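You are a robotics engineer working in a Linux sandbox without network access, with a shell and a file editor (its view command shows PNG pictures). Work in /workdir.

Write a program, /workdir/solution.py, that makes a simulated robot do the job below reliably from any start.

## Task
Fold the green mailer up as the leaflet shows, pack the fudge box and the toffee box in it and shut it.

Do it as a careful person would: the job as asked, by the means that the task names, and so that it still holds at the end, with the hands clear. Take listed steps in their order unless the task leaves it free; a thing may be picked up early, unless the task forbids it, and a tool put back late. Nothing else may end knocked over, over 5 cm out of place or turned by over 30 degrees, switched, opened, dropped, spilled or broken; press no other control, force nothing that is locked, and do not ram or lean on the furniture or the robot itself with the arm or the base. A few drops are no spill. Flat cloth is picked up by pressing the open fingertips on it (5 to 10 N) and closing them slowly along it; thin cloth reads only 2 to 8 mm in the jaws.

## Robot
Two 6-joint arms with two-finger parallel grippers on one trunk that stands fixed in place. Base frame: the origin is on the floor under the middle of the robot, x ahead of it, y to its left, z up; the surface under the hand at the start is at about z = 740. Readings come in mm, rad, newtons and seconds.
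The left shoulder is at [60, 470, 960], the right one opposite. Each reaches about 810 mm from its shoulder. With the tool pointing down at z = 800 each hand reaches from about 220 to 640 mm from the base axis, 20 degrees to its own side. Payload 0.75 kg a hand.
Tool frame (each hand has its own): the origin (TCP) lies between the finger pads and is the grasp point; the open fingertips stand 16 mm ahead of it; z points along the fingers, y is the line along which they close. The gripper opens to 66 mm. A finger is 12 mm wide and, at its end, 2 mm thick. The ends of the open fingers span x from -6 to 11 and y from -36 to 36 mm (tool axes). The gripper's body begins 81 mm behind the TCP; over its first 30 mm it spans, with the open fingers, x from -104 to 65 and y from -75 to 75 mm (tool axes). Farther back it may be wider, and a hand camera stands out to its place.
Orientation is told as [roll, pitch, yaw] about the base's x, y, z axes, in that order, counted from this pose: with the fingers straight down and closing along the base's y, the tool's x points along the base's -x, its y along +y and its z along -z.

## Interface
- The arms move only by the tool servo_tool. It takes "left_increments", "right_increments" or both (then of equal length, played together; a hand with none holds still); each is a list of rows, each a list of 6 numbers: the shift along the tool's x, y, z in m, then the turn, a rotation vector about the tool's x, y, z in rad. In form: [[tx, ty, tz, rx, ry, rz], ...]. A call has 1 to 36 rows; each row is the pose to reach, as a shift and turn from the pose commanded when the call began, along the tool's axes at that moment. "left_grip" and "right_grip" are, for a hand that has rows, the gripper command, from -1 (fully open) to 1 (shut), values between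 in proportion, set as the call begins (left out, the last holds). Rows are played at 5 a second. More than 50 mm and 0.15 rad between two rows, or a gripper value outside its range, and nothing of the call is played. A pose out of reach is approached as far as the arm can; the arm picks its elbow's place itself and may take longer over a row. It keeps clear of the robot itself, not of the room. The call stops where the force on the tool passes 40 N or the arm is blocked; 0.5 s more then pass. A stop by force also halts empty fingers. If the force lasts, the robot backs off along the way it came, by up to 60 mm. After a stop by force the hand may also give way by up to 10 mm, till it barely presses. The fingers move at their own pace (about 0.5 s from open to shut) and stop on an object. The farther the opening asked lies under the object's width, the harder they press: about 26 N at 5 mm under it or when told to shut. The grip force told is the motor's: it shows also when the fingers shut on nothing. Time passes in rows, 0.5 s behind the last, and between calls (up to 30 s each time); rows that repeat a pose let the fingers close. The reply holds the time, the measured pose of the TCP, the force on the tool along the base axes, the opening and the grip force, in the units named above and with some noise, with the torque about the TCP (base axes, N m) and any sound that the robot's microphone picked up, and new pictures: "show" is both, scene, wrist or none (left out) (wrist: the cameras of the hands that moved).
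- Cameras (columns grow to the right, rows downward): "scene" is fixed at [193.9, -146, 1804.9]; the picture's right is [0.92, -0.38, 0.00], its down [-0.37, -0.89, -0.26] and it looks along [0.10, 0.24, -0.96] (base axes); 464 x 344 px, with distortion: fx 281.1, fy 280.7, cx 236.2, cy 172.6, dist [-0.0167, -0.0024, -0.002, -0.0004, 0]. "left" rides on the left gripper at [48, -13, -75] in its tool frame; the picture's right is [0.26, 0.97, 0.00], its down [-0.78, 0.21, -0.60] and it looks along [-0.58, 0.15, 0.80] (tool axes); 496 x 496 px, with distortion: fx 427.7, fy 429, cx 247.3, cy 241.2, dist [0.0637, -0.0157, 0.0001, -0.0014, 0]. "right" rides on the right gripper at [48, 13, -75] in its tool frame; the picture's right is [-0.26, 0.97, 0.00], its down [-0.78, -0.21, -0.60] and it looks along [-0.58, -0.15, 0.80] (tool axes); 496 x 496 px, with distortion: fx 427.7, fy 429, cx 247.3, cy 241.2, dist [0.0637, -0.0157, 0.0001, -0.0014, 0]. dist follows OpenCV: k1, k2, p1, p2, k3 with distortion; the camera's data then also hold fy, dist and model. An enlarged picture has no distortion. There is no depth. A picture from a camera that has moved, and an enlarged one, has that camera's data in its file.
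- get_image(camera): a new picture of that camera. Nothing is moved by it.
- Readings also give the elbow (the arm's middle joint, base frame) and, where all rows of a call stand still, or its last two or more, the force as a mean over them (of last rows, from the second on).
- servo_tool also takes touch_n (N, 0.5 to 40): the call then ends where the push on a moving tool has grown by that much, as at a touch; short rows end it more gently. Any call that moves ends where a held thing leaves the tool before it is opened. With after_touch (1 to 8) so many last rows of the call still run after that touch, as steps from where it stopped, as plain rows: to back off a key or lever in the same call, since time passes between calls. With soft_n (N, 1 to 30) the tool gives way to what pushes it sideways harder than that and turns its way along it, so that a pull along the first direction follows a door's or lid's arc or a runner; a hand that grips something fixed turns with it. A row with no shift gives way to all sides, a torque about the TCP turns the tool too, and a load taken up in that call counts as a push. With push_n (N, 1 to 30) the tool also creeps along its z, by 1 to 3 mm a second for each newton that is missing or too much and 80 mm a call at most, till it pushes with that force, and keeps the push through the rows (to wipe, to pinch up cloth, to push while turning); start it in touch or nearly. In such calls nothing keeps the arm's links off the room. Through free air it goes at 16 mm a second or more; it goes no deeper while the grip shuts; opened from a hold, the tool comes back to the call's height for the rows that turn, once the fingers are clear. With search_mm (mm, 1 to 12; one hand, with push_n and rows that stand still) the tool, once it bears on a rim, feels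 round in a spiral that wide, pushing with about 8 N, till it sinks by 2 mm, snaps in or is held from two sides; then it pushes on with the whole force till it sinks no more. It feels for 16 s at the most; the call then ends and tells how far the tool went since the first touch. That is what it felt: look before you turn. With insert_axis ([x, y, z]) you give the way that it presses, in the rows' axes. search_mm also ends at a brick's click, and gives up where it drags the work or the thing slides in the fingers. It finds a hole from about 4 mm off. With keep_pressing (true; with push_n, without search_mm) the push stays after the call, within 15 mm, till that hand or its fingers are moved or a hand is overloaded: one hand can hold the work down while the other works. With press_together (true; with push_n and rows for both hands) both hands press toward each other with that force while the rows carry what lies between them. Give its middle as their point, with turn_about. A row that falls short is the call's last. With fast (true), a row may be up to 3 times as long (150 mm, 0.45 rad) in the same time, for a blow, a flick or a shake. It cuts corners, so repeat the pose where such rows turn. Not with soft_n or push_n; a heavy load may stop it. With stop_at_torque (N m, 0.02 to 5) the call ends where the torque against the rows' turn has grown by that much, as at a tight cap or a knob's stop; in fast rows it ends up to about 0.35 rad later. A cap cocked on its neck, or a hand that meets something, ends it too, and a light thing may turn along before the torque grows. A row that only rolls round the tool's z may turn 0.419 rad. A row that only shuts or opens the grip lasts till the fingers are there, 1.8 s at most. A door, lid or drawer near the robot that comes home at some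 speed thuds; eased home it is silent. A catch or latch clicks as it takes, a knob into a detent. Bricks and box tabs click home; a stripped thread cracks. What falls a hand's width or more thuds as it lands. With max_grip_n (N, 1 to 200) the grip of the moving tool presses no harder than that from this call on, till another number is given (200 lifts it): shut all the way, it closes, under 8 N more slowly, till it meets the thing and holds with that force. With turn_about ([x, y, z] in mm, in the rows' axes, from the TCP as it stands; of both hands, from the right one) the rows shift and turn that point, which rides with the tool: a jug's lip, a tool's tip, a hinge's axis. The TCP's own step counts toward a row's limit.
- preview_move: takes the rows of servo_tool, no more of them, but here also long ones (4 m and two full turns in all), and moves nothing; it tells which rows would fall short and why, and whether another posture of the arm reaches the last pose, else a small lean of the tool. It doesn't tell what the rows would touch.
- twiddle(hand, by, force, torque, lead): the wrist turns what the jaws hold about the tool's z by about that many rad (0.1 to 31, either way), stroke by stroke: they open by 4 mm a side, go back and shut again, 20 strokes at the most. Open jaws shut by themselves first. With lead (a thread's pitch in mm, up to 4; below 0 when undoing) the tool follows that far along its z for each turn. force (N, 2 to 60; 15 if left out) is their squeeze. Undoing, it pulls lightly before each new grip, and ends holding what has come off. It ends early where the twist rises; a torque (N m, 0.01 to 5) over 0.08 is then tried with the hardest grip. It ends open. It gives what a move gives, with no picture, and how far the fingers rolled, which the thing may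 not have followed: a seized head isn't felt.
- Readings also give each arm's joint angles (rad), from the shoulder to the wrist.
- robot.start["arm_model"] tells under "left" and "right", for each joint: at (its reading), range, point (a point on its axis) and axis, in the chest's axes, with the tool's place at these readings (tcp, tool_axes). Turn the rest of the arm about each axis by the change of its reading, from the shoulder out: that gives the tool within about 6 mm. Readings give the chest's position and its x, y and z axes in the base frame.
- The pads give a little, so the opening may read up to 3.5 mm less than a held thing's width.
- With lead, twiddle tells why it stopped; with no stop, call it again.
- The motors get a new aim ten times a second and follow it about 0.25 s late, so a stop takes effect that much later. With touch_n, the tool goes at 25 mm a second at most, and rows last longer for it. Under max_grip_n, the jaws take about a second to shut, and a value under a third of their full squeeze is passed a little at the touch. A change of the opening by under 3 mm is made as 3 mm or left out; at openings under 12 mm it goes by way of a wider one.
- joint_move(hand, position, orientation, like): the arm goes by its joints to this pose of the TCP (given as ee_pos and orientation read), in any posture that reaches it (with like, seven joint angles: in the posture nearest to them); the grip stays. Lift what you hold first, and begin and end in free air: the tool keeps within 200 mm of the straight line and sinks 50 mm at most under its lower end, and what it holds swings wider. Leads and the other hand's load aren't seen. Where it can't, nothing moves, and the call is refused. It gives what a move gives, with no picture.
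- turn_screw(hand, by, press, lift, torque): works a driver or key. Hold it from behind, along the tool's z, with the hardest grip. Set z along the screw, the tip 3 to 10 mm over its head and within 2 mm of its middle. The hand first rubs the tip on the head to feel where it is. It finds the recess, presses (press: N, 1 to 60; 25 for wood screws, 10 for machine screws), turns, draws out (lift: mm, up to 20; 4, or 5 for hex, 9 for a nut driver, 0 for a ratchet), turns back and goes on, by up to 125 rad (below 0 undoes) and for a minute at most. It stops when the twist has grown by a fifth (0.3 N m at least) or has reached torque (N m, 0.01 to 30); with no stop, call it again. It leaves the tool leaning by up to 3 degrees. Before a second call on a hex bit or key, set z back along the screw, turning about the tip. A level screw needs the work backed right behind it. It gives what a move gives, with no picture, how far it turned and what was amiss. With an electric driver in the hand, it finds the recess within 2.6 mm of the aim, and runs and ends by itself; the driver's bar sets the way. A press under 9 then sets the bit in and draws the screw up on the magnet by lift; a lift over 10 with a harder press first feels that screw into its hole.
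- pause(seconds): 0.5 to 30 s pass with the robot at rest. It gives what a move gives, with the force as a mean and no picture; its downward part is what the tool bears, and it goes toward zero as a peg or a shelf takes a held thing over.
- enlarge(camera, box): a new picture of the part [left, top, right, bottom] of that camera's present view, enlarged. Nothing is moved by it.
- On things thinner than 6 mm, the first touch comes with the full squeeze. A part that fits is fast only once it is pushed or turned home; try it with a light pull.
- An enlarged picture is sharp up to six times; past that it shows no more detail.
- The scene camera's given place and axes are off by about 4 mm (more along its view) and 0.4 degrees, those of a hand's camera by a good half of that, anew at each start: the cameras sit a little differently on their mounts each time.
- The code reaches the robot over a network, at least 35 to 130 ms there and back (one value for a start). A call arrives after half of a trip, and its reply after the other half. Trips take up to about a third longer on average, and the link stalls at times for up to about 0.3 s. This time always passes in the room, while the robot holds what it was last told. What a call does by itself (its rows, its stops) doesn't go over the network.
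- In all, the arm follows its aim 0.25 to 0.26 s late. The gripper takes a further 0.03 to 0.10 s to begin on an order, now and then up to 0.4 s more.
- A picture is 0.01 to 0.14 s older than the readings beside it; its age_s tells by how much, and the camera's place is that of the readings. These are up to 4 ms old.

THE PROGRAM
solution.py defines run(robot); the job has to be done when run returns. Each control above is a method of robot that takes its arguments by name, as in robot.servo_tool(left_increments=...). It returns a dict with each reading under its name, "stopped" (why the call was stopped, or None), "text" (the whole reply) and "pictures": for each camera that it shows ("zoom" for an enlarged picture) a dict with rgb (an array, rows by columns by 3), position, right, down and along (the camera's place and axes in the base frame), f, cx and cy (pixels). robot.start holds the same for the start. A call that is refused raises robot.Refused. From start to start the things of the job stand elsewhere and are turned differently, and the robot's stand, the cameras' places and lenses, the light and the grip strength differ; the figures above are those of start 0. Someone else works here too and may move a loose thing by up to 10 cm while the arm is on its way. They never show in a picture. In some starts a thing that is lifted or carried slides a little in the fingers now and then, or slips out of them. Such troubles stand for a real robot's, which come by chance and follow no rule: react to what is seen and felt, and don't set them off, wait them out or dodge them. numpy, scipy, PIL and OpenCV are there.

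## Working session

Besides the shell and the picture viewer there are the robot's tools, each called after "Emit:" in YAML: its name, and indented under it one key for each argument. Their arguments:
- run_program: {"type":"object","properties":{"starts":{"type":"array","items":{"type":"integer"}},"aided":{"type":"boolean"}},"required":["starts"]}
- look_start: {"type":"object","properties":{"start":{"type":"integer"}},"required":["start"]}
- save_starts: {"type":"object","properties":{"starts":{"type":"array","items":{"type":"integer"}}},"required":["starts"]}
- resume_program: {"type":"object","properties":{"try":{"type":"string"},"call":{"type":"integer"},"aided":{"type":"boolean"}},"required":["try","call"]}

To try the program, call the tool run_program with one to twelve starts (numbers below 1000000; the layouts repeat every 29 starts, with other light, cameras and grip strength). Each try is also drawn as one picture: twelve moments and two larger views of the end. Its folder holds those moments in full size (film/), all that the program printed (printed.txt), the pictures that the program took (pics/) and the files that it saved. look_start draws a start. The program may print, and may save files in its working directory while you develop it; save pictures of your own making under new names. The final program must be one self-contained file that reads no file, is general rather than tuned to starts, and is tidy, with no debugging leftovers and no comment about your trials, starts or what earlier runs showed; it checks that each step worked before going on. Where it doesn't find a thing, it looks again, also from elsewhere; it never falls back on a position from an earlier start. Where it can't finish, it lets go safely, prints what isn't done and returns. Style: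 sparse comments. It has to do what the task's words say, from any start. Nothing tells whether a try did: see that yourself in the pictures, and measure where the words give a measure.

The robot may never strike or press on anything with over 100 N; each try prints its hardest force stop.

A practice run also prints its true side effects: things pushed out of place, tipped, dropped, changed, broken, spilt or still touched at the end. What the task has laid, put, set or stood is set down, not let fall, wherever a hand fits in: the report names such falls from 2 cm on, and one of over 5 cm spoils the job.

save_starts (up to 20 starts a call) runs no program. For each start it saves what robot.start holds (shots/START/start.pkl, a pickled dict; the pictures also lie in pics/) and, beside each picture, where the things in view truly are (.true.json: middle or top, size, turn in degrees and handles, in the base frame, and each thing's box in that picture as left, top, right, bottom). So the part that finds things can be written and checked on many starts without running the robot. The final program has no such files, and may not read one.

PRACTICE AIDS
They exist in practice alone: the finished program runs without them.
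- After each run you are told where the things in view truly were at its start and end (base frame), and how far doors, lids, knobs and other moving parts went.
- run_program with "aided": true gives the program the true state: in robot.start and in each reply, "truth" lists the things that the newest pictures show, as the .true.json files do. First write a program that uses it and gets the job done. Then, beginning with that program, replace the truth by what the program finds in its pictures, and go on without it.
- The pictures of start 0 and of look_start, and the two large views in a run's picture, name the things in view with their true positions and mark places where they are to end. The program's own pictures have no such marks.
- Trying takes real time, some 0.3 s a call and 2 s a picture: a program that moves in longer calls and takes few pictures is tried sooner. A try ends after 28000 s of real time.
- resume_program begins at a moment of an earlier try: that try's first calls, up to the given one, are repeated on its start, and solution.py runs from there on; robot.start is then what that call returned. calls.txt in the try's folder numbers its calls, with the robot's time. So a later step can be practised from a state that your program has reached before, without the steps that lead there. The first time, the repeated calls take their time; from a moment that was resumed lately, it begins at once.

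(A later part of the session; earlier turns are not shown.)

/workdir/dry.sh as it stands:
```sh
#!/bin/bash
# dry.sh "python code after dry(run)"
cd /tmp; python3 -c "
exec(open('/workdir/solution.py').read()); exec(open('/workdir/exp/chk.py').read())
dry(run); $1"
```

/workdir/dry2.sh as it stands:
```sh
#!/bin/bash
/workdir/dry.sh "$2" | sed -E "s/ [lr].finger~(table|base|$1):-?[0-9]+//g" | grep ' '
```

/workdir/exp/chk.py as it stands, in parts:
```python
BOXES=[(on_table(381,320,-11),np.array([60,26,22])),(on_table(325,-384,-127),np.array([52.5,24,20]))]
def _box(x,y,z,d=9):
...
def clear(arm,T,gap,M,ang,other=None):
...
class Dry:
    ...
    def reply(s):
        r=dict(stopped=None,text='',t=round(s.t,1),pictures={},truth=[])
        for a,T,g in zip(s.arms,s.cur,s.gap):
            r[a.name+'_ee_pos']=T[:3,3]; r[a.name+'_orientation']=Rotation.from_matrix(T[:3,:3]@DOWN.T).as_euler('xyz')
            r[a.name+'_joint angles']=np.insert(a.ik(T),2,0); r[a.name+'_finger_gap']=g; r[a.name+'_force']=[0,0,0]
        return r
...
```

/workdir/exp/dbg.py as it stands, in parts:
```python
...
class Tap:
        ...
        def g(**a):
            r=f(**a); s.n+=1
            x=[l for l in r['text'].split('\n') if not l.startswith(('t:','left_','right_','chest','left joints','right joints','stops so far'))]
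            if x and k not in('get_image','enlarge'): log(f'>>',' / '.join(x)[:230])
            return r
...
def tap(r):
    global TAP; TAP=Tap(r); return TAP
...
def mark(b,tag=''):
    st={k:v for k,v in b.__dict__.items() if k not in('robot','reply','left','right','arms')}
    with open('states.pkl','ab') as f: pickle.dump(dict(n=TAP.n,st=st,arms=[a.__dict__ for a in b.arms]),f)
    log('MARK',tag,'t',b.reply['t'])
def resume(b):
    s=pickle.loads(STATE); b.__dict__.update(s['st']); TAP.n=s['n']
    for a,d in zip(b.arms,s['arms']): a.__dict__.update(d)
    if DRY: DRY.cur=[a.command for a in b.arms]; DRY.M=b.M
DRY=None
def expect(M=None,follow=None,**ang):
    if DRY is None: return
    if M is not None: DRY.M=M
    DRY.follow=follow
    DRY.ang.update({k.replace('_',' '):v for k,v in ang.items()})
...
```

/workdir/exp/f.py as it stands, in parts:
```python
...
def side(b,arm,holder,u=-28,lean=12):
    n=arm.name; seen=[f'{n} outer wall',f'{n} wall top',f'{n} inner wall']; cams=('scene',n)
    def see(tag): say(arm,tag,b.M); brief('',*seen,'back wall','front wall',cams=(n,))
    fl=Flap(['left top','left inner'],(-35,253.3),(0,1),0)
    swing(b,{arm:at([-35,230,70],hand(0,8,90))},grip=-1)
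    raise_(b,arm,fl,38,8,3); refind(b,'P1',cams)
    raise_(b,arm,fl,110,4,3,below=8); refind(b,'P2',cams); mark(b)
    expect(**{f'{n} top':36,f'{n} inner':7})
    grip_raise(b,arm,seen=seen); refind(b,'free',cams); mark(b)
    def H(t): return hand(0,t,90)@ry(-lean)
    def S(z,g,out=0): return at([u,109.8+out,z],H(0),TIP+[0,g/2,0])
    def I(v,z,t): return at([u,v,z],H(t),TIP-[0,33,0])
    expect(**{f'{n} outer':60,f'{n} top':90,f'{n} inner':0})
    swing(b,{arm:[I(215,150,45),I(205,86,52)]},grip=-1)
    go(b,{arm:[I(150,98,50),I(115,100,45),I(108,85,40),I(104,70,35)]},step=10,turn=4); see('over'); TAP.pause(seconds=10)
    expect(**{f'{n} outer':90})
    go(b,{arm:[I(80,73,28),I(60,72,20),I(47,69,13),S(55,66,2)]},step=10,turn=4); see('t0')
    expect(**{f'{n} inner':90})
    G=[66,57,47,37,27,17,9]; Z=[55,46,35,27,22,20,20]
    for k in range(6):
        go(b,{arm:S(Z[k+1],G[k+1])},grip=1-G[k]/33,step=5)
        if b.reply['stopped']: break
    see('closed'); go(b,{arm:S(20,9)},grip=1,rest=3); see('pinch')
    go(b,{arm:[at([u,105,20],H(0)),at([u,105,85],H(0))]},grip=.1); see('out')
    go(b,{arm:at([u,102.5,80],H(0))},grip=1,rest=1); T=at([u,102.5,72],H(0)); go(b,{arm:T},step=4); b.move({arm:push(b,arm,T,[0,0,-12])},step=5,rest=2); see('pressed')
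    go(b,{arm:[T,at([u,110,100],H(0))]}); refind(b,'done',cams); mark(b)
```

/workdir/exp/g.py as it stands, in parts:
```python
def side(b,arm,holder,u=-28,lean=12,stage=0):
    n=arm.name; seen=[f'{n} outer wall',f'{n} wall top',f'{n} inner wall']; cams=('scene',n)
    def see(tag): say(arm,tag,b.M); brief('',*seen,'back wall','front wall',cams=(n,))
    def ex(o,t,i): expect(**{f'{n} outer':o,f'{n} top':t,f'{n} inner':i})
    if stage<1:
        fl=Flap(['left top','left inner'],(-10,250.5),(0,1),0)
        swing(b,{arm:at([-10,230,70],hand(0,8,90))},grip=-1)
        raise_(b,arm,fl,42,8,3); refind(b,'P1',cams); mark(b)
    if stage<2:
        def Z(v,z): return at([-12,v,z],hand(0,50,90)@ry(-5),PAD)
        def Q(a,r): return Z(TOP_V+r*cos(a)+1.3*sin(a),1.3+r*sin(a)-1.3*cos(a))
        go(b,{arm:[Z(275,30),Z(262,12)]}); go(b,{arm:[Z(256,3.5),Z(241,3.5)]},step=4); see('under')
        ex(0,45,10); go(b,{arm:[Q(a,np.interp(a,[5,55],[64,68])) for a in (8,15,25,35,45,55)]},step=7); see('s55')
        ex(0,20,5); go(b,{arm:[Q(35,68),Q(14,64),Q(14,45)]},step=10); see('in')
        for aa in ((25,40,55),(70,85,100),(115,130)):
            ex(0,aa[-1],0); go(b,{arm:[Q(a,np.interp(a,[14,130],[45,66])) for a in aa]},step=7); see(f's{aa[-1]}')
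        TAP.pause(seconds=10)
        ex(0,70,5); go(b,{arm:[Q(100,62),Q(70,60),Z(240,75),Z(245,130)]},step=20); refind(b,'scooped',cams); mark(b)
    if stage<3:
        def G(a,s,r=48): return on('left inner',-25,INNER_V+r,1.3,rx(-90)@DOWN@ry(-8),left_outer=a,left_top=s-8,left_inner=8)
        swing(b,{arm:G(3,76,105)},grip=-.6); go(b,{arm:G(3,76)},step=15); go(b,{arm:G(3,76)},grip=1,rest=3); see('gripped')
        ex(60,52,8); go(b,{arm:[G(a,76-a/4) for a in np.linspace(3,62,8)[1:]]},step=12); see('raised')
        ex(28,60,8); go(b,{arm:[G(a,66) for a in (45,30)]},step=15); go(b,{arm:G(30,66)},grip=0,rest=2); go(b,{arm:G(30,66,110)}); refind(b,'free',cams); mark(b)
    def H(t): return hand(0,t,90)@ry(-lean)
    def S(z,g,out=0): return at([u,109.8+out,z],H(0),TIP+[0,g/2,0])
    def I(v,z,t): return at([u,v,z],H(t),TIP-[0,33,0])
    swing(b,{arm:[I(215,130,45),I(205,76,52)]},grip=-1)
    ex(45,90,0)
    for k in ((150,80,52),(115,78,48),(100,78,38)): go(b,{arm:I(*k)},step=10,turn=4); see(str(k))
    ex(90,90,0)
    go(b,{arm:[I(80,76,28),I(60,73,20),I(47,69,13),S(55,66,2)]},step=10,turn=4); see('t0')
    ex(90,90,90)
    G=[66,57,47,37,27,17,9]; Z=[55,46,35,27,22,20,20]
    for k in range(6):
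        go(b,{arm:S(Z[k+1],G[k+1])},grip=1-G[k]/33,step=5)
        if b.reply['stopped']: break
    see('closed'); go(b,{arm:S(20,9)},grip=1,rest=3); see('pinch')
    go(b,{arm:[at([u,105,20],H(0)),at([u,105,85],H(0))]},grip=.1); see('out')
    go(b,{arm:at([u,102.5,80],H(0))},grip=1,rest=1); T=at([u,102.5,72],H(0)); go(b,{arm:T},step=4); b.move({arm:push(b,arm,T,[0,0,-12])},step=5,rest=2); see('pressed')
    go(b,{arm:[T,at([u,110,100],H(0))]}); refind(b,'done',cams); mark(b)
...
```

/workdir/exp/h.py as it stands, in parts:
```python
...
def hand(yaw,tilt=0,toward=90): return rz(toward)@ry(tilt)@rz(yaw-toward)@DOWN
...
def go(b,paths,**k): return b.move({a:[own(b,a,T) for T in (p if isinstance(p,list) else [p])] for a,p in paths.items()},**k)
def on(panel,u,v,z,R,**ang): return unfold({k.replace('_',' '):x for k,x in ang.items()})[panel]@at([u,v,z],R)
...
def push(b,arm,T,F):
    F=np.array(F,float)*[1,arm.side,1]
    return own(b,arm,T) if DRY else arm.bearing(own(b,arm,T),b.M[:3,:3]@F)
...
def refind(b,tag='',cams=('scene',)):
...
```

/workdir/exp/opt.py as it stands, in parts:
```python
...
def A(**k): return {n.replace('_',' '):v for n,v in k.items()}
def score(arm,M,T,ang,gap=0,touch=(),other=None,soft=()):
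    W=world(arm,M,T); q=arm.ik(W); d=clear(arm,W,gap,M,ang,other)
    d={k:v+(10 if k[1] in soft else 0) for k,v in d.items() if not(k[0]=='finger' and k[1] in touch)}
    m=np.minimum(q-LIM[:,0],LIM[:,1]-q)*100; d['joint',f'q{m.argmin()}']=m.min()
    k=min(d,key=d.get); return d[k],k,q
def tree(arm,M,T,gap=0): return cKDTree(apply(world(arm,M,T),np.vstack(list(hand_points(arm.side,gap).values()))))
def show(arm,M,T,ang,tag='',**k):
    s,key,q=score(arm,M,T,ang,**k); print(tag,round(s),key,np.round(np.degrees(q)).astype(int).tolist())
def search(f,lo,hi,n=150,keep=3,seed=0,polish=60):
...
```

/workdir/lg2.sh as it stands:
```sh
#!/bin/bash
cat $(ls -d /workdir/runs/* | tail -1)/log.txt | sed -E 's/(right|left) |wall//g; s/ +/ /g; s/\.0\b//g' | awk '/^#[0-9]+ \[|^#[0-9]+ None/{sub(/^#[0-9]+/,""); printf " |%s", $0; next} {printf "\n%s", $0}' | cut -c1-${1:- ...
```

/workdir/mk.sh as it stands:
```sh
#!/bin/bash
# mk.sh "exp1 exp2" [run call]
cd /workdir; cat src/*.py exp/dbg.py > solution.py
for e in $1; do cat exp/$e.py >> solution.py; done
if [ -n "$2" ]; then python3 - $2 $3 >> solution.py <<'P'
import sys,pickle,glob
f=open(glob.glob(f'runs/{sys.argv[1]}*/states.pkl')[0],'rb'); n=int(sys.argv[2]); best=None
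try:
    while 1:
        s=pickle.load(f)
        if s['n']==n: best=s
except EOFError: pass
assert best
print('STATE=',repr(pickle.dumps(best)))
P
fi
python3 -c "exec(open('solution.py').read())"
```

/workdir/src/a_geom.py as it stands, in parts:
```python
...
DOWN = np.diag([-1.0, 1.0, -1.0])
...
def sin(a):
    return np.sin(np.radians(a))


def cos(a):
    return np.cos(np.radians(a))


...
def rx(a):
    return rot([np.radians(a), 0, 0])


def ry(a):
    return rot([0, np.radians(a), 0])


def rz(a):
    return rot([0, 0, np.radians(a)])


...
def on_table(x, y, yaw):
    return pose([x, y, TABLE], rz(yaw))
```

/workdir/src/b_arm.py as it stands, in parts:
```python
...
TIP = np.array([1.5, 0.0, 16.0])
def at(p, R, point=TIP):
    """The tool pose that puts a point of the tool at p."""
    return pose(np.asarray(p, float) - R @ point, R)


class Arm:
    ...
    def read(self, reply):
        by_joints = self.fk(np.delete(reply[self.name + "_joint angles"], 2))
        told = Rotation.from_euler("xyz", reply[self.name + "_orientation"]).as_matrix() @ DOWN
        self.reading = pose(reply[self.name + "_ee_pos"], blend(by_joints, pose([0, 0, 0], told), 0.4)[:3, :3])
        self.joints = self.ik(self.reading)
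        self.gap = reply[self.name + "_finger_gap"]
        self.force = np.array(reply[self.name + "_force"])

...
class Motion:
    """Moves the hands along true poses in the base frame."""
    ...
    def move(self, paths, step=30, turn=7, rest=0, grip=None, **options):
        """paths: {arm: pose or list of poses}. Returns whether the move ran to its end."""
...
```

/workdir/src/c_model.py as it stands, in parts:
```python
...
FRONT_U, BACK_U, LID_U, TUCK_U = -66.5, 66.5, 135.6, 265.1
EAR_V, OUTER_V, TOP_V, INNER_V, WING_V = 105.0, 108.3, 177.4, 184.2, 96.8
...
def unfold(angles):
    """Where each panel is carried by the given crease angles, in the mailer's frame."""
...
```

```bash
cd /workdir; ./lg2.sh
```

```text
#301 {'name': 'fudge box', 'centre': [381, 320, 751], 'size': [120, 52, 22], 'yaw': -11, 'tilt': 0, 'foot_top_z': [740, 762]}
#304 grip l tip [380.1, 319, 743.6] err [-0.9, -1, -1.4] F [3, -2, 7] gap 50.4
#308 MARK t 465.4
#313 arc42 l tip [-9.2, 230.5, 50.1] err [3.4, 5.1, 2.6] F [0, 6, -3] gap 66 | [400, 5, 741] -93 0
#318 P1 ([400, 5, 741], -3, 0) F 88 B 88 lid -22 tk - |L fe 88 be 86 w 0,2,8 wg 10 |R fe - be - w 90,81,98 wg 0
#318 M [400.2, 4.8] -2.6
#318 MARK t 476
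#320 under l tip [-11.8, 217.8, 28.8] err [0.2, -2, 0] F [-6, 4, 5] gap 66 | [400, 5, 741] -93 0 outer =-0 top=2.6 inner =8.2 back =87.6 front =87.8
#322 s55 l tip [-12.4, 195.9, 81.2] err [-0.4, -0.3, -0.3] F [-2, 3, -6] gap 66 | [400, 5, 741] -93 0 outer =14.6 top=11.9 inner =19.4 back =87.6 front =87.8
#324 in l tip [-12.6, 199.1, 36.6] err [-0.6, -1.1, 0.4] F [-6, 3, 3] gap 66 | [400, 5, 741] -93 0 outer =3.6 top=6 inner =12.3 back =87.6 front =87.8
#326 s55 l tip [-13.2, 188.8, 67.8] err [-1.2, 1.5, -1] F [-2, 3, -6] gap 66 | [400, 5, 741] -93 0 outer =14.1 top=9.8 inner =16.5 back =87.6 front =87.8
#328 s100 l tip [-10.4, 147.9, 84.2] err [1.6, 1, -2.2] F [-6, 6, 3] gap 66 | [400, 5, 741] -93 0 outer =42.6 top=7.7 inner =12.7 back =87.6 front =87.9
#330 s130 l tip [-9.1, 115.5, 89.5] err [2.9, 0.8, 11.5] F [-10, 13, 18] gap 64.8 | [401, 3, 741] -93 0 outer =67.4 top=2.7 inner =10.4 back =87.6 front =87.9
#335 scooped ([401, 3, 741], -3, 0) F 88 B 88 lid -22 tk - |L fe 88 be 86 w -,3,10 wg 10 |R fe - be 90 w 90,81,98 wg 0
#335 M [401.1, 3] -3.3
#335 MARK t 504.9
#338 gripped l tip [-27.8, 184.1, 58.2] err [-2.8, -4.6, -0.3] F [2, -4, 1] gap 1.9 | [399, 7, 741] -93 0 outer =28.4 top=16.1 inner =31.8 back =87.7 front =87.9
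#340 raised l tip [-27.4, 111.5, 102.2] err [-2.4, -0.7, -6.7] F [-9, 14, -6] gap 1.9 | [400, 8, 746] -93 2 outer =81.2 top=11.9 inner =25.3 back =87.7 front =87.9
#346 free ([399, 8, 741], -3, 0) F 88 B 88 lid -22 tk - |L fe 88 be 86 w 38,5,13 wg 11 |R fe - be - w 90,81,98 wg 0
#346 M [399, 7.5] -3.1
#346 MARK t 517.4
#348 (150, 80, 52) l tip [-28.9, 170.3, 53.9] err [-0.9, 0, -0.1] F [-5, 3, 5] gap 66 | [399, 8, 741] -93 0 outer =28.5 top=3.7 inner =11.8 back =87.8 front =87.9
#350 (115, 78, 48) l tip [-28, 137, 55.6] err [0, -0.1, 2.1] F [-3, 5, -2] gap 66 | [399, 8, 741] -93 0 outer =34.1 top=3.7 inner =12 back =87.8 front =87.9
#352 (100, 78, 38) l tip [-27.5, 126.6, 59.9] err [0.5, 0.6, 2.2] F [-3, 5, -1] gap 66 | [399, 8, 741] -93 0 outer =44.7 top=3.1 inner =12.3 back =87.8 front =87.9
#354 t0 l tip [-26.3, 78.3, 58.5] err [1.7, -0.5, 3.5] F [-6, 10, 5] gap 66 | [399, 7, 741] -93 0 outer =89.6 top=-1.2 inner =9.2 back =87.8 front =87.9
#358 >> stopped in row 2 (hand): the force on the tool passed its limit at 52 N (the readings are from after the stop); the commanded pose is now the measured one
#358 closed l tip [-23.5, 84.1, 59.7] err [0, 0, 0] F [-5, 6, 2] gap 55.8 | [400, 6, 741] -93 0 outer =88.2 top=-2.9 inner =8 back =87.7 front =87.9
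#360 >> stopped in row 4 (hand): the force on the tool passed its limit at 49 N (the readings are from after the stop); the commanded pose is now the measured one
#360 pinch l tip [-19.6, 84.5, 60] err [0, 0, 0] F [-2, 3, 2] gap 5 | [398, -17, 742] -95 0 outer =90.4 top=-9.2 inner =-0.1 back =87.8 front =87.8
#362 out l tip [-28.4, 104.8, 86.2] err [-0.4, -0.2, 1.2] F [-2, 1, -5] gap 30.8 | [391, -24, 742] -93 0 outer =64.9 top=1.9 inner =11.4 back =87.9 front =87.3
#366 pressed l tip [-31.8, 107.9, 62.2] err [2.1, -0.8, 3.7] F [2, -1, 6] gap 1.9 | [388, -54, 742] -92 0 outer =36.1 top=14.4 inner =39.7 back =87.9 front =87.5
#370 done ([388, -33, 748], -3, 3) F 88 B 88 lid -21 tk - |L fe 87 be 86 w 56,5,25 wg 11 |R fe - be - w 90,81,98 wg 0
#370 M [387.8, -33] -3.3
#370 MARK t 540.5
```

```bash
cd /workdir; python3 - <<'E'
s=open('exp/g.py').read()
a=s.index("    if stage<2:"); c=s.index("    def H(t): return hand(0,t,90)@ry(-lean)")
new='''    if stage<2:
        R0=hand(0,50,90)@ry(-5)
        def Z(v,z,g=66): return at([-12,v,z],R0,TIP+[0,g/2,0])
        def Q(a,r,g=66): return Z(TOP_V+r*cos(a)+1.3*sin(a),1.3+r*sin(a)-1.3*cos(a),g)
        def G(a,s,r=46): return on('left inner',-12,INNER_V+r,1.3,rx(-90)@DOWN@ry(-5),left_outer=a,left_top=s-15,left_inner=15)
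        def F(a,s,f=7): return push(b,arm,G(a,s),[0,-f*cos(a),-f*sin(a)])
        go(b,{arm:[Z(275,30),Z(262,12)]}); go(b,{arm:[Z(256,3.5),Z(241,3.5)]},step=4)
        ex(0,25,15); go(b,{arm:[Q(8,64),Q(20,65),Q(32,63),Q(38,52)]},step=7); see('scoop')
        go(b,{arm:Q(38,52,33)},grip=0,step=8); go(b,{arm:G(2,40)},grip=1,step=8,rest=2); see('gripped')
        for a,s in ((8,48),(12,60),(16,80),(20,100)):
            ex(a,s-15,15); b.move({arm:F(a,s)},step=8,turn=5); see(f'{a},{s}')
        ex(58,42,15); go(b,{arm:[G(30,88),G(45,72),G(60,57)]},step=12); see('raised')
        ex(28,45,15); go(b,{arm:[G(45,60),G(30,62)]},step=15); go(b,{arm:G(30,62)},grip=0,rest=2); go(b,{arm:G(30,62,100)}); refind(b,'free',cams); mark(b)
'''
s=s[:a]+new+s[c:]
s=s.replace("for k in ((150,80,52),(115,78,48),(100,78,38)): go(b,{arm:I(*k)},step=10,turn=4); see(str(k))","for k in ((150,80,52),(120,78,48),(106,70,40)): go(b,{arm:I(*k)},step=10,turn=4); see(str(k))\n    TAP.pause(seconds=10)")
s=s.replace("        if b.reply['stopped']: break","        if b.reply['stopped'] and k<4: return")
open('exp/g.py','w').write(s)
E
cat > exp/x18.py <<'E'
def run(robot):
    b=Motion(tap(robot)); L,R=b.arms; resume(b); expect(back=87,front=87,lid=-22,left_back_ear=86,left_front_ear=87,right_back_ear=89,right_front_ear=89,right_top=80,right_inner=100,right_outer=90)
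    side(b,L,R,stage=1)
E
sed -i 's/on_table(381,320,-11)/on_table(380,480,0)/' exp/chk.py
./mk.sh "h f g x18" 049 318; ./dry2.sh 'L(outer|inner|top)'
```

```text
31 l.finger~Lfront ear:3
34 l.finger~Lfront ear:3
40 l.finger~Lfront ear:0
time 42.19999999999998 calls 50
```

Emit:
resume_program:
  try: "049_start16"
  call: 318
  aided: true

```text
start 16: the program ran to its end; ended at 534 s after 50 calls; force stops 0; side effects: xmas box is still touched; picture: runs/050_start16/film.png
truly, at the start (base frame, mm): green mailer middle [292.0, -4.0, 741.0], turned -86.0 degrees; fudge box middle [381.0, 320.0, 751.0], turned -11.0 degrees; green mailer inside top [296.0, -3.0, 743.0], turned -86.0 degrees; toffee box middle [325.0, -384.0, 750.0], turned -127.0 degrees; green mailer left outer wall middle [283.0, 139.0, 741.0], turned to 0.0 degrees (shut 90.0, open 0.0); green mailer left back ear middle [383.0, 137.0, 741.0], turned to 0.0 degrees (shut 90.0, open 0.0); green mailer left wall top middle [280.0, 177.0, 741.0], turned to 0.0 degrees (shut 90.0, open 0.0); green mailer left inner wall middle [278.0, 214.0, 741.0], turned to 0.0 degrees (shut 90.0, open 0.0); green mailer left front ear middle [184.0, 125.0, 741.0], turned to -0.0 degrees (shut 90.0, open 0.0); green mailer back wall middle [392.0, 3.0, 741.0], turned to -0.0 degrees (shut 90.0, open 0.0); green mailer left lid wing middle [485.0, 131.0, 741.0], turned to 0.0 degrees (shut 90.0, open 0.0); green mailer right wall top middle [303.0, -184.0, 741.0], turned to 0.0 degrees (shut 90.0, open 0.0); green mailer right outer wall middle [300.0, -146.0, 741.0], turned to 0.0 degrees (shut 90.0, open 0.0); green mailer right inner wall middle [305.0, -221.0, 741.0], turned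 to 0.0 degrees (shut 90.0, open 0.0); green mailer right back ear middle [399.0, -132.0, 741.0], turned to 0.0 degrees (shut 90.0, open 0.0); green mailer right front ear middle [200.0, -145.0, 741.0], turned to -0.0 degrees (shut 90.0, open 0.0)
truly, at the end (base frame, mm): green mailer middle [399.0, 4.0, 741.0], turned -93.0 degrees; fudge box middle [378.0, 475.0, 751.0], turned 0.0 degrees; toffee box middle [325.0, -384.0, 750.0], turned -127.0 degrees; green mailer right inner wall middle [395.0, -97.0, 778.0], turned to 98.1 degrees (shut 90.0, open 0.0); green mailer left inner wall middle [405.0, 128.0, 818.0], turned to 43.7 degrees (shut 90.0, open 0.0); green mailer right outer wall middle [394.0, -104.0, 776.0], turned to 89.6 degrees (shut 90.0, open 0.0); green mailer right wall top middle [394.0, -101.0, 811.0], turned to 81.2 degrees (shut 90.0, open 0.0); green mailer left front ear middle [366.0, 112.0, 776.0], turned to 88.3 degrees (shut 90.0, open 0.0); green mailer left wall top middle [406.0, 158.0, 796.0], turned to 55.7 degrees (shut 90.0, open 0.0); green mailer front wall middle [331.0, 7.0, 776.0], turned to 87.9 degrees (shut 90.0, open 0.0); green mailer back wall middle [467.0, 1.0, 776.0], turned to 87.7 degrees (shut 90.0, open 0.0); green mailer left outer wall middle [405.0, 136.0, 767.0], turned to 48.3 degrees (shut 90.0, open 0.0); green mailer left back ear middle [442.0, 110.0, 776.0], turned to 85.1 degrees (shut 90.0, open 0.0); green mailer left lid wing middle [497.0, 123.0, 873.0], turned to 10.6 degrees (shut 90.0, open 0.0); green mailer lid middle [495.0, 0.0, 870.0], turned to -22.2 degrees (shut 90.0, open 0.0); green mailer right lid wing middle [490.0, -123.0, 871.0], turned to 0.1 degrees (shut 90.0, open 0.0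)
truly, parts that move: green mailer left outer wall turns from 90 (shut) to 0 (open) degrees: 0 at the start, 0 to 90.3 on the way, 48.3 at the end; green mailer left back ear turns from 90 (shut) to 0 (open) degrees: 0 at the start, 0 to 90 on the way, 85.1 at the end; green mailer left wall top turns from 90 (shut) to 0 (open) degrees: 0 at the start, 0 to 99.7 on the way, 55.7 at the end; green mailer left inner wall turns from 90 (shut) to 0 (open) degrees: 0 at the start, 0 to 84.9 on the way, 43.7 at the end; green mailer left front ear turns from 90 (shut) to 0 (open) degrees: -0 at the start, -0 to 90 on the way, 88.3 at the end; green mailer back wall turns from 90 (shut) to 0 (open) degrees: -0 at the start, -0 to 87.7 on the way, 87.7 at the end; green mailer left lid wing turns from 90 (shut) to 0 (open) degrees: 0 at the start, 0 to 10.6 on the way, 10.6 at the end; green mailer right wall top turns from 90 (shut) to 0 (open) degrees: 0 at the start, 0 to 81.2 on the way, 81.2 at the end
```

```bash
cd /workdir; ./lg2.sh
```

```text
#321 scoop l tip [-12.4, 197.1, 58] err [-0.4, -0.9, 0.4] F [-6, 3, 3] gap 66 | [400, 5, 741] -93 0 outer =9.2 top=8.2 inner =14.8 back =87.6 front =87.8
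#324 gripped l tip [-16.2, 211.2, 38.3] err [-4.2, -6.4, 0.7] F [1, -9, 1] gap 1.9 | [399, 6, 741] -92 0 outer =10.9 top=9.5 inner =18.9 back =87.6 front =87.8
#326 8,48 l tip [-16.9, 202, 52.9] err [-1.1, 1.9, -1.8] F [-1, 3, -4] gap 1.8 | [398, 6, 741] -92 0 outer =16.8 top=14.9 inner =23.6 back =87.6 front =87.8
#328 12,60 l tip [-16.3, 189.9, 65.5] err [-1.2, 3.8, -0.8] F [-6, 6, 2] gap 1.8 | [398, 6, 741] -92 0 outer =23.3 top=19.8 inner =28.5 back =87.6 front =87.9
#330 16,80 l tip [-15, 169.1, 72.7] err [0.4, 7.7, -0.7] F [-9, 15, 3] gap 1.9 | [399, 6, 741] -92 0 outer =26.8 top=45.2 inner =26 back =87.6 front =87.9
#332 20,100 l tip [-13.5, 147.6, 71.7] err [3.1, 8.3, 1.5] F [-11, 19, 6] gap 2.1 | [399, 5, 741] -93 0 outer =31.3 top=73.8 inner =18.6 back =87.6 front =87.9
#334 raised l tip [-13.8, 118.5, 104.6] err [-1.8, -2, -4.2] F [-9, 12, -5] gap 1.9 | [399, 5, 742] -93 0 outer =68.3 top=33.2 inner =14 back =87.6 front =87.9
#340 free ([399, 5, 741], -3, 0) F 88 B 88 lid -22 tk - |L fe 88 be 86 w 30,35,12 wg 10 |R fe - be - w 90,81,98 wg 0
#340 M [399.2, 5] -2.6
#340 MARK t 497
#342 (150, 80, 52) l tip [-28.5, 170.1, 54.1] err [-0.5, -0.3, 0.1] F [-4, 4, 3] gap 65.8 | [399, 5, 741] -93 0 outer =53.5 top=39.4 inner =13 back =87.6 front =87.9
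#344 (120, 78, 48) l tip [-27.2, 140.8, 57.4] err [0.8, -1.3, 3.9] F [-2, 3, -3] gap 66 | [399, 5, 741] -93 0 outer =74.9 top=49.7 inner =13.7 back =87.6 front =87.9
#346 (106, 70, 40) l tip [-27.1, 127.8, 56.8] err [0.9, -3.4, 8] F [0, 2, 0] gap 66 | [399, 5, 741] -93 0 outer =84.3 top=63.7 inner =16.9 back =87.6 front =87.9
#349 t0 l tip [-26.7, 78.7, 57] err [1.3, -0.1, 2] F [-5, 8, 3] gap 65.8 | [399, 5, 741] -93 0 outer =90.3 top=81.8 inner =24 back =87.6 front =87.9
#356 closed l tip [-25.8, 100.5, 24.5] err [2.2, -4.8, 4.5] F [5, -8, 0] gap 20.6 | [399, 4, 741] -93 0 outer =89.1 top=87.5 inner =78.3 back =87.7 front =87.9
#358 pinch l tip [-26, 101.4, 24.5] err [2, -3.9, 4.5] F [0, -2, 6] gap 18.8 | [399, 4, 741] -93 0 outer =89.1 top=82.9 inner =84.9 back =87.7 front =87.9
#360 out l tip [-27.5, 102.2, 86.3] err [0.5, -2.8, 1.3] F [0, 2, -6] gap 29.7 | [399, 4, 741] -93 0 outer =61 top=57.7 inner =44.4 back =87.7 front =87.9
#364 pressed l tip [-26.7, 102.3, 73.2] err [7.2, -6.5, 14.8] F [4, -1, 12] gap 0 | [399, 4, 741] -93 0 outer =48.7 top=66.6 inner =51.6 back =87.7 front =87.9
#368 done ([399, 4, 741], -3, 0) F 88 B 88 lid -22 tk - |L fe 88 be 85 w 48,56,44 wg 11 |R fe - be - w 90,81,98 wg 0
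#368 M [399, 4.2] -2.6
#368 MARK t 533.5
```

```bash
cd /workdir
cat > /tmp/s1.py <<'E'
exec(open('/workdir/exp/opt.py').read())
BOXES.clear()
M=on_table(400,0,0)
ang=A(back=85,front=85,lid=-25,left_back_ear=89,left_front_ear=89,right_back_ear=89,right_front_ear=89,right_top=70,right_inner=110,right_outer=90,left_top=80,left_inner=100,left_outer=90)
for ua,lean,yw in ((-28,12,0),(-35,15,0),(-38,8,0)):
    TA=at([ua,109.8,15],hand(yw,0,90)@ry(-lean),TIP+[0,4.5,0])
    show(R,M,TA,ang,'A',gap=9,touch=('right outer','right inner','right top','base','right front ear'))
    o=tree(R,M,TA,9)
    def f(x):
        T=at([x[3],-104,73],hand(*x[:3]))
        return score(L,M,T,ang,touch=('right outer','right inner','right top','right back ear','right front ear'),other=o)[:2]
    search(f,[-235,25,20,0],[115,68,175,52],n=250,keep=3)
E
python3 /tmp/s1.py
```

```text
A 6 ('finger', 'front') [54, 37, 94, -14, 42, 64]
[83, 59, 96, 21] 3.0 ('rail', 'hand')
[18, 64, 75, 13] 2.8 ('body', 'lid')
[-130, 39, 93, 23] 2.3 ('big', 'hand')
A 0 ('finger', 'front') [56, 36, 97, -19, 40, 70]
[86, 64, 104, 20] 4.4 ('rail', 'front')
[-193, 43, 117, 20] 2.2 ('big', 'hand')
[16, 64, 73, 12] 2.1 ('body', 'lid')
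A 2 ('finger', 'front') [53, 37, 94, -9, 45, 59]
[18, 63, 73, 14] 3.0 ('body', 'lid')
[115, 58, 103, 24] 2.6 ('big', 'front')
[-123, 33, 124, 10] 1.6 ('rail', 'hand')
```

```bash
cd /workdir; python3 - <<'E'
s=open('exp/g.py').read()
s=s.replace("go(b,{arm:G(2,40)},grip=1,step=8,rest=2)","go(b,{arm:G(10,28)},grip=1,step=8,rest=2)")
s=s.replace("""for a,s in ((8,48),(12,60),(16,80),(20,100)):
            ex(a,s-15,15); b.move({arm:F(a,s)},step=8,turn=5)""","""for a,s,f in ((12,45,8),(14,62,8),(16,82,6),(18,108,3)):
            ex(a,s-15,15); b.move({arm:F(a,s,f)},step=8,turn=5)""")
s=s.replace("[G(30,88),G(45,72),G(60,57)]","[G(30,95),G(45,82),G(58,70)]").replace("ex(58,42,15)","ex(58,55,15)")
s=s.replace("[G(45,60),G(30,62)]","[G(45,68),G(30,66)]").replace("G(30,62","G(30,66")
s=s.replace("I(205,76,52)","I(205,88,52)").replace("((150,80,52),(120,78,48),(106,70,40))","((150,92,50),(117,92,45),(104,81,40),(101,70,35))").replace("[I(80,76,28),I(60,73,20)","[I(80,73,28),I(60,72,20)")
s=s.replace("def S(z,g,out=0): return at([u,109.8+out,z],H(0),","def S(z,g,out=0,t=0): return at([u,109.8+out,z],H(t),")
a=s.index("    G=[66,57"); c=s.index("    go(b,{arm:[at([u,105,20]")
s=s[:a]+"""    for g,z,g1 in ((66,46,57),(57,35,47),(47,26,37),(37,19,30),(30,13,24)):
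        go(b,{arm:S(z,g1)},grip=1-g/33,step=5)
        if b.reply['stopped']: return
    see('closed'); mark(b); go(b,{arm:S(11,14)},grip=1,rest=3); see('pinch')
    for k in range(3):
        if arm.gap<10 and not DRY: break
        go(b,{arm:[S(11,arm.gap,0,10),S(11,9,0,10),S(11,9)]},turn=4,rest=1); see('wiggle')
"""+s[c:]
s=s.replace("at([u,105,20],H(0))","at([u,105,14],H(0))")
open('exp/g.py','w').write(s)
E
./mk.sh "h f g x18" 049 318; ./dry2.sh 'L(outer|inner|top)'
```

```text
14 l.big~lid:7
16 l.rail~hand:8 l.big~lid:10
33 l.finger~Lfront ear:3
36 l.finger~Lfront ear:3
37 l.finger~Lfront ear:3
38 l.finger~Lfront ear:3
39 l.finger~Lfront ear:3
41 l.finger~front:2 l.finger~Lfront ear:0
43 l.finger~front:2 l.finger~Lfront ear:0
45 l.finger~front:2 l.finger~Lfront ear:0
47 l.finger~front:2 l.finger~Lfront ear:0
time 49.49999999999999 calls 57
```

Emit:
resume_program:
  try: "049_start16"
  call: 318
  aided: true

```text
start 16: the program ran to its end; ended at 537 s after 53 calls; force stops 0; side effects: xmas box is still touched; picture: runs/051_start16/film.png
truly, at the start (base frame, mm): green mailer middle [292.0, -4.0, 741.0], turned -86.0 degrees; fudge box middle [381.0, 320.0, 751.0], turned -11.0 degrees; green mailer inside top [296.0, -3.0, 743.0], turned -86.0 degrees; toffee box middle [325.0, -384.0, 750.0], turned -127.0 degrees; green mailer left outer wall middle [283.0, 139.0, 741.0], turned to 0.0 degrees (shut 90.0, open 0.0); green mailer left back ear middle [383.0, 137.0, 741.0], turned to 0.0 degrees (shut 90.0, open 0.0); green mailer left wall top middle [280.0, 177.0, 741.0], turned to 0.0 degrees (shut 90.0, open 0.0); green mailer left inner wall middle [278.0, 214.0, 741.0], turned to 0.0 degrees (shut 90.0, open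 0.0); green mailer left front ear middle [184.0, 125.0, 741.0], turned to -0.0 degrees (shut 90.0, open 0.0); green mailer back wall middle [392.0, 3.0, 741.0], turned to -0.0 degrees (shut 90.0, open 0.0); green mailer left lid wing middle [485.0, 131.0, 741.0], turned to 0.0 degrees (shut 90.0, open 0.0); green mailer right wall top middle [303.0, -184.0, 741.0], turned to 0.0 degrees (shut 90.0, open 0.0); green mailer right outer wall middle [300.0, -146.0, 741.0], turned to 0.0 degrees (shut 90.0, open 0.0); green mailer right inner wall middle [305.0, -221.0, 741.0], turned to 0.0 degrees (shut 90.0, open 0.0); green mailer right back ear middle [399.0, -132.0, 741.0], turned to 0.0 degrees (shut 90.0, open 0.0); green mailer right front ear middle [200.0, -145.0, 741.0], turned to -0.0 degrees (shut 90.0, open 0.0)
truly, at the end (base frame, mm): green mailer middle [400.0, 4.0, 741.0], turned -93.0 degrees; fudge box middle [378.0, 475.0, 751.0], turned 0.0 degrees; toffee box middle [325.0, -384.0, 750.0], turned -127.0 degrees; green mailer right inner wall middle [394.0, -97.0, 778.0], turned to 98.1 degrees (shut 90.0, open 0.0); green mailer left wall top middle [405.0, 109.0, 811.0], turned to 81.0 degrees (shut 90.0, open 0.0); green mailer right outer wall middle [394.0, -104.0, 776.0], turned to 89.7 degrees (shut 90.0, open 0.0); green mailer right wall top middle [394.0, -101.0, 811.0], turned to 81.2 degrees (shut 90.0, open 0.0); green mailer front wall middle [333.0, 8.0, 776.0], turned to 89.1 degrees (shut 90.0, open 0.0); green mailer left inner wall middle [405.0, 105.0, 778.0], turned to 98.3 degrees (shut 90.0, open 0.0); green mailer left outer wall middle [405.0, 113.0, 776.0], turned to 89.7 degrees (shut 90.0, open 0.0); green mailer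 back wall middle [467.0, 1.0, 776.0], turned to 88.9 degrees (shut 90.0, open 0.0); green mailer left lid wing middle [495.0, 122.0, 873.0], turned to 10.6 degrees (shut 90.0, open 0.0); green mailer lid middle [493.0, 0.0, 870.0], turned to -22.2 degrees (shut 90.0, open 0.0); green mailer right lid wing middle [487.0, -123.0, 871.0], turned to 0.1 degrees (shut 90.0, open 0.0); green mailer tuck flap middle [531.0, -2.0, 958.0], turned to 0.0 degrees (shut 90.0, open 0.0); mailer leaflet middle [776.0, 75.0, 873.0], turned -70.0 degrees
truly, parts that move: green mailer left outer wall turns from 90 (shut) to 0 (open) degrees: 0 at the start, 0 to 90.3 on the way, 89.7 at the end; green mailer left back ear turns from 90 (shut) to 0 (open) degrees: 0 at the start, 0 to 90 on the way, 89.6 at the end; green mailer left wall top turns from 90 (shut) to 0 (open) degrees: 0 at the start, 0 to 99.7 on the way, 81 at the end; green mailer left inner wall turns from 90 (shut) to 0 (open) degrees: 0 at the start, 0 to 101.6 on the way, 98.3 at the end; green mailer left front ear turns from 90 (shut) to 0 (open) degrees: -0 at the start, -0 to 90 on the way, 89.6 at the end; green mailer back wall turns from 90 (shut) to 0 (open) degrees: -0 at the start, -0 to 88.9 on the way, 88.9 at the end; green mailer left lid wing turns from 90 (shut) to 0 (open) degrees: 0 at the start, 0 to 10.6 on the way, 10.6 at the end; green mailer right wall top turns from 90 (shut) to 0 (open) degrees: 0 at the start, 0 to 81.2 on the way, 81.2 at the end
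```

```bash
cd /workdir; ./lg2.sh
```

```text
#321 scoop l tip [-12, 197.3, 58] err [0, -0.7, 0.4] F [-6, 5, 3] gap 66 | [400, 5, 741] -93 0 outer =9.2 top=8.3 inner =14.9 back =87.6 front =87.8
#324 gripped l tip [-15.8, 210.8, 44.5] err [-3.8, -8.1, 0.2] F [2, -11, 0] gap 1.8 | [399, 6, 741] -92 0 outer =16.7 top=6.6 inner =13.1 back =87.6 front =87.8
#326 12,45 l tip [-17.1, 199.9, 58.8] err [-0.4, 2.2, -0.9] F [0, 4, -5] gap 1.8 | [398, 6, 741] -92 0 outer =21.1 top=13.6 inner =21.5 back =87.6 front =87.8
#328 14,62 l tip [-16.5, 186, 69.5] err [-1.1, 5.3, -0.3] F [-7, 10, 2] gap 1.9 | [398, 6, 741] -92 0 outer =25.5 top=23 inner =27.5 back =87.6 front =87.9
#330 16,82 l tip [-14.7, 168, 72.4] err [0.4, 7.1, -0.7] F [-10, 14, 4] gap 1.9 | [399, 6, 741] -92 0 outer =26.1 top=48.7 inner =24.9 back =87.6 front =87.9
#332 18,108 l tip [-12.5, 145.6, 67.4] err [1.5, 5, 1.6] F [-12, 18, 4] gap 2.1 | [400, 5, 741] -93 0 outer =28.7 top=81.7 inner =19.2 back =87.6 front =87.9
#334 raised l tip [-12.4, 112.1, 99.1] err [-0.4, -1.8, -3.3] F [-11, 15, -4] gap 1.9 | [400, 5, 741] -93 0 outer =68.2 top=43.5 inner =15.3 back =87.6 front =87.9
#340 free ([400, 5, 741], -3, 0) F 88 B 88 lid -22 tk - |L fe 88 be 86 w 30,39,12 wg 10 |R fe - be - w 90,81,98 wg 0
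#340 M [399.5, 5] -2.8
#340 MARK t 497.3
#342 (150, 92, 50) l tip [-27.9, 170.7, 67.7] err [0.1, -0.5, 1] F [-1, 2, -5] gap 65.8 | [400, 5, 741] -93 0 outer =46.5 top=48.3 inner =12.8 back =87.6 front =87.9
#344 (117, 92, 45) l tip [-28, 139.8, 69.8] err [0, -0.5, 1.1] F [-1, 3, -4] gap 65.8 | [400, 5, 741] -93 0 outer =62.1 top=59 inner =15.4 back =87.6 front =87.9
#346 (104, 81, 40) l tip [-27.9, 130.6, 62.6] err [0.1, 1.3, 2.8] F [-5, 5, 4] gap 65.8 | [400, 5, 741] -93 0 outer =64.5 top=72.9 inner =19 back =87.6 front =87.9
#348 (101, 70, 35) l tip [-27.6, 127.6, 54.2] err [0.4, -0.5, 3.1] F [-6, 6, 6] gap 66 | [400, 5, 741] -93 0 outer =65.1 top=86.6 inner =21.7 back =87.6 front =87.9
#351 t0 l tip [-26.8, 78.2, 56.4] err [1.2, -0.6, 1.4] F [-5, 8, 2] gap 65.8 | [400, 5, 741] -93 0 outer =90.3 top=86.6 inner =19.5 back =87.6 front =87.9
#357 closed l tip [-25.2, 96.5, 16.7] err [2.8, -1.3, 3.7] F [0, 0, 6] gap 28.8 | [400, 4, 741] -93 0 outer =90.3 top=99.5 inner =60.5 back =87.7 front =87.9
#358 MARK t 526.7
#359 pinch l tip [-25.3, 99.1, 16.6] err [2.7, -3.7, 5.6] F [-3, 1, 14] gap 22.3 | [400, 4, 741] -93 0 outer =89.2 top=87.5 inner =78.2 back =87.7 front =87.9
#361 wiggle l tip [-24.7, 106, 16.2] err [3.3, 0.7, 5.2] F [-9, 13, 12] gap 8.2 | [400, 4, 741] -93 0 outer =90 top=78.7 inner =101.6 back =87.7 front =87.9
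#363 >> heard: click, click
#363 out l tip [-27.7, 104.6, 84.4] err [0.3, -0.4, -0.6] F [0, 2, -6] gap 29.2 | [400, 4, 741] -93 0 outer =89.7 top=80.4 inner =98.9 back =88.8 front =88.9
#367 pressed l tip [-28.3, 101.9, 72] err [5.6, -6.8, 13.6] F [6, -7, 15] gap 0 | [400, 4, 741] -93 0 outer =89.7 top=80.8 inner =98.6 back =88.9 front =89
#371 done ([400, 4, 741], -3, 0) F 89 B 89 lid -22 tk 0 |L fe 90 be - w 90,81,98 wg 11 |R fe - be - w 90,81,98 wg 0
#371 M [399.5, 4.2] -2.9
#371 MARK t 536.5
```

```bash
cd /workdir
cat > /tmp/s1.py <<'E'
exec(open('/workdir/exp/opt.py').read())
BOXES.clear()
M=on_table(400,0,0)
base=A(back=89,front=89,lid=-22,left_back_ear=89,left_front_ear=89,right_back_ear=89,right_front_ear=89,right_top=80,right_inner=100,right_outer=90,left_top=80,left_inner=100,left_outer=90)
o=tree(R,M,at([-5,46,2],hand(90,6,140)))
for flip in (0,180):
  for phi in (0,20,40):
    print(flip,phi)
    for t in (0,45,90,115,135):
        T=on('tuck',TUCK_U+35,72,1.3,rz(-phi)@rx(-90)@DOWN@rz(flip),back=89,lid=-22,tuck=t)
        show(L,M,T,dict(base,tuck=t),f'  t{t}',gap=2,touch=('tuck',),other=o)
for flip in (0,180):
  for phi in (0,25):
    print('wing',flip,phi)
    F=unfold(base)['lid']; Rg=rz(-phi)@rx(-90)@DOWN@rz(flip); s=np.sign(Rg[2,1])
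    for th,g in ((-20,66),(45,66),(90,66),(125,66),(160,18)):
        T=F@at([LID_U+55,WING_V+46*cos(th),1.3+46*sin(th)],Rg,TIP+[0,s*g/2,0])
        show(L,M,T,dict(base,tuck=77,**{'left wing':th+8}),f'  th{th}',gap=g,touch=('left wing','lid'),other=o)
E
python3 /tmp/s1.py
```

```text
0 0
  t0 3 ('cam', 'left wing') [21, 45, 78, 102, 72, -102]
  t45 0 ('cam', 'left wing') [22, 41, 86, 104, 72, -152]
  t90 0 ('cam', 'left wing') [23, 41, 92, 106, 73, 158]
  t115 0 ('finger', 'left wing') [23, 43, 92, 107, 74, 131]
  t135 0 ('finger', 'left wing') [23, 45, 91, 107, 74, 110]
0 20
  t0 30 ('finger', 'lid') [21, 45, 64, 76, 72, -80]
  t45 27 ('cam', 'left wing') [25, 31, 91, 90, 53, -139]
  t90 12 ('cam', 'left wing') [29, 30, 107, 123, 53, 147]
  t115 7 ('cam', 'left wing') [29, 36, 108, 134, 64, 113]
  t135 2 ('cam', 'left wing') [29, 42, 105, 136, 74, 91]
0 40
  t0 31 ('finger', 'lid') [24, 53, 37, 54, 85, -58]
  t45 30 ('finger', 'lid') [31, 25, 88, 59, 39, -108]
  t90 29 ('joint', 'q4') [38, 23, 114, 155, 34, 126]
  t115 17 ('joint', 'q3') [39, 33, 116, 168, 61, 95]
  t135 14 ('cam', 'left wing') [38, 44, 111, 166, 80, 79]
180 0
  t0 19 ('finger', 'lid') [21, 46, 78, 102, 73, 77]
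  t45 18 ('finger', 'lid') [22, 42, 86, 104, 73, 28]
  t90 4 ('finger', 'left wing') [23, 41, 91, 106, 73, -22]
  t115 0 ('finger', 'left wing') [23, 43, 91, 107, 74, -49]
  t135 0 ('finger', 'left wing') [23, 45, 91, 107, 74, -70]
180 20
  t0 30 ('finger', 'lid') [21, 45, 65, 76, 72, 99]
  t45 29 ('finger', 'lid') [25, 31, 91, 90, 53, 41]
  t90 29 ('finger', 'lid') [28, 30, 106, 123, 53, -33]
  t115 15 ('finger', 'left wing') [29, 36, 108, 133, 64, -66]
  t135 1 ('finger', 'left wing') [29, 42, 105, 135, 73, -88]
180 40
  t0 31 ('finger', 'lid') [24, 53, 39, 54, 85, 121]
  t45 30 ('finger', 'lid') [30, 25, 88, 60, 39, 71]
  t90 29 ('joint', 'q4') [38, 23, 113, 154, 34, -54]
  t115 18 ('joint', 'q3') [39, 33, 116, 167, 61, -85]
  t135 18 ('finger', 'lid') [38, 44, 111, 166, 79, -101]
wing 0 0
  th-20 23 ('joint', 'q1') [14, 59, 79, 100, 81, -116]
  th45 36 ('joint', 'q1') [16, 51, 93, 103, 80, -122]
  th90 38 ('joint', 'q1') [21, 50, 94, 107, 78, -122]
  th125 34 ('joint', 'q1') [23, 52, 89, 109, 75, -120]
  th160 23 ('cam', 'left outer') [25, 53, 87, 110, 74, -120]
wing 0 25
  th-20 32 ('joint', 'q1') [15, 53, 70, 73, 74, -95]
  th45 47 ('joint', 'q1') [17, 45, 84, 76, 71, -99]
  th90 49 ('joint', 'q1') [21, 44, 84, 78, 68, -98]
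  th125 38 ('finger', 'tuck') [24, 47, 78, 78, 66, -95]
  th160 21 ('finger', 'tuck') [26, 48, 77, 78, 65, -93]
wing 180 0
  th-20 -15 ('big', 'table') [14, 59, 80, 100, 81, 64]
  th45 3 ('big', 'table') [16, 51, 93, 103, 81, 58]
  th90 9 ('big', 'table') [21, 50, 94, 107, 78, 57]
  th125 5 ('big', 'table') [23, 53, 89, 109, 76, 59]
  th160 6 ('big', 'table') [25, 53, 87, 110, 74, 60]
wing 180 25
  th-20 32 ('joint', 'q1') [15, 53, 70, 73, 74, 85]
  th45 47 ('joint', 'q1') [17, 45, 84, 76, 71, 80]
  th90 48 ('cam', 'lid') [21, 44, 85, 78, 68, 81]
  th125 22 ('cam', 'lid') [24, 47, 79, 78, 66, 84]
  th160 8 ('cam', 'lid') [26, 48, 77, 79, 65, 86]
```

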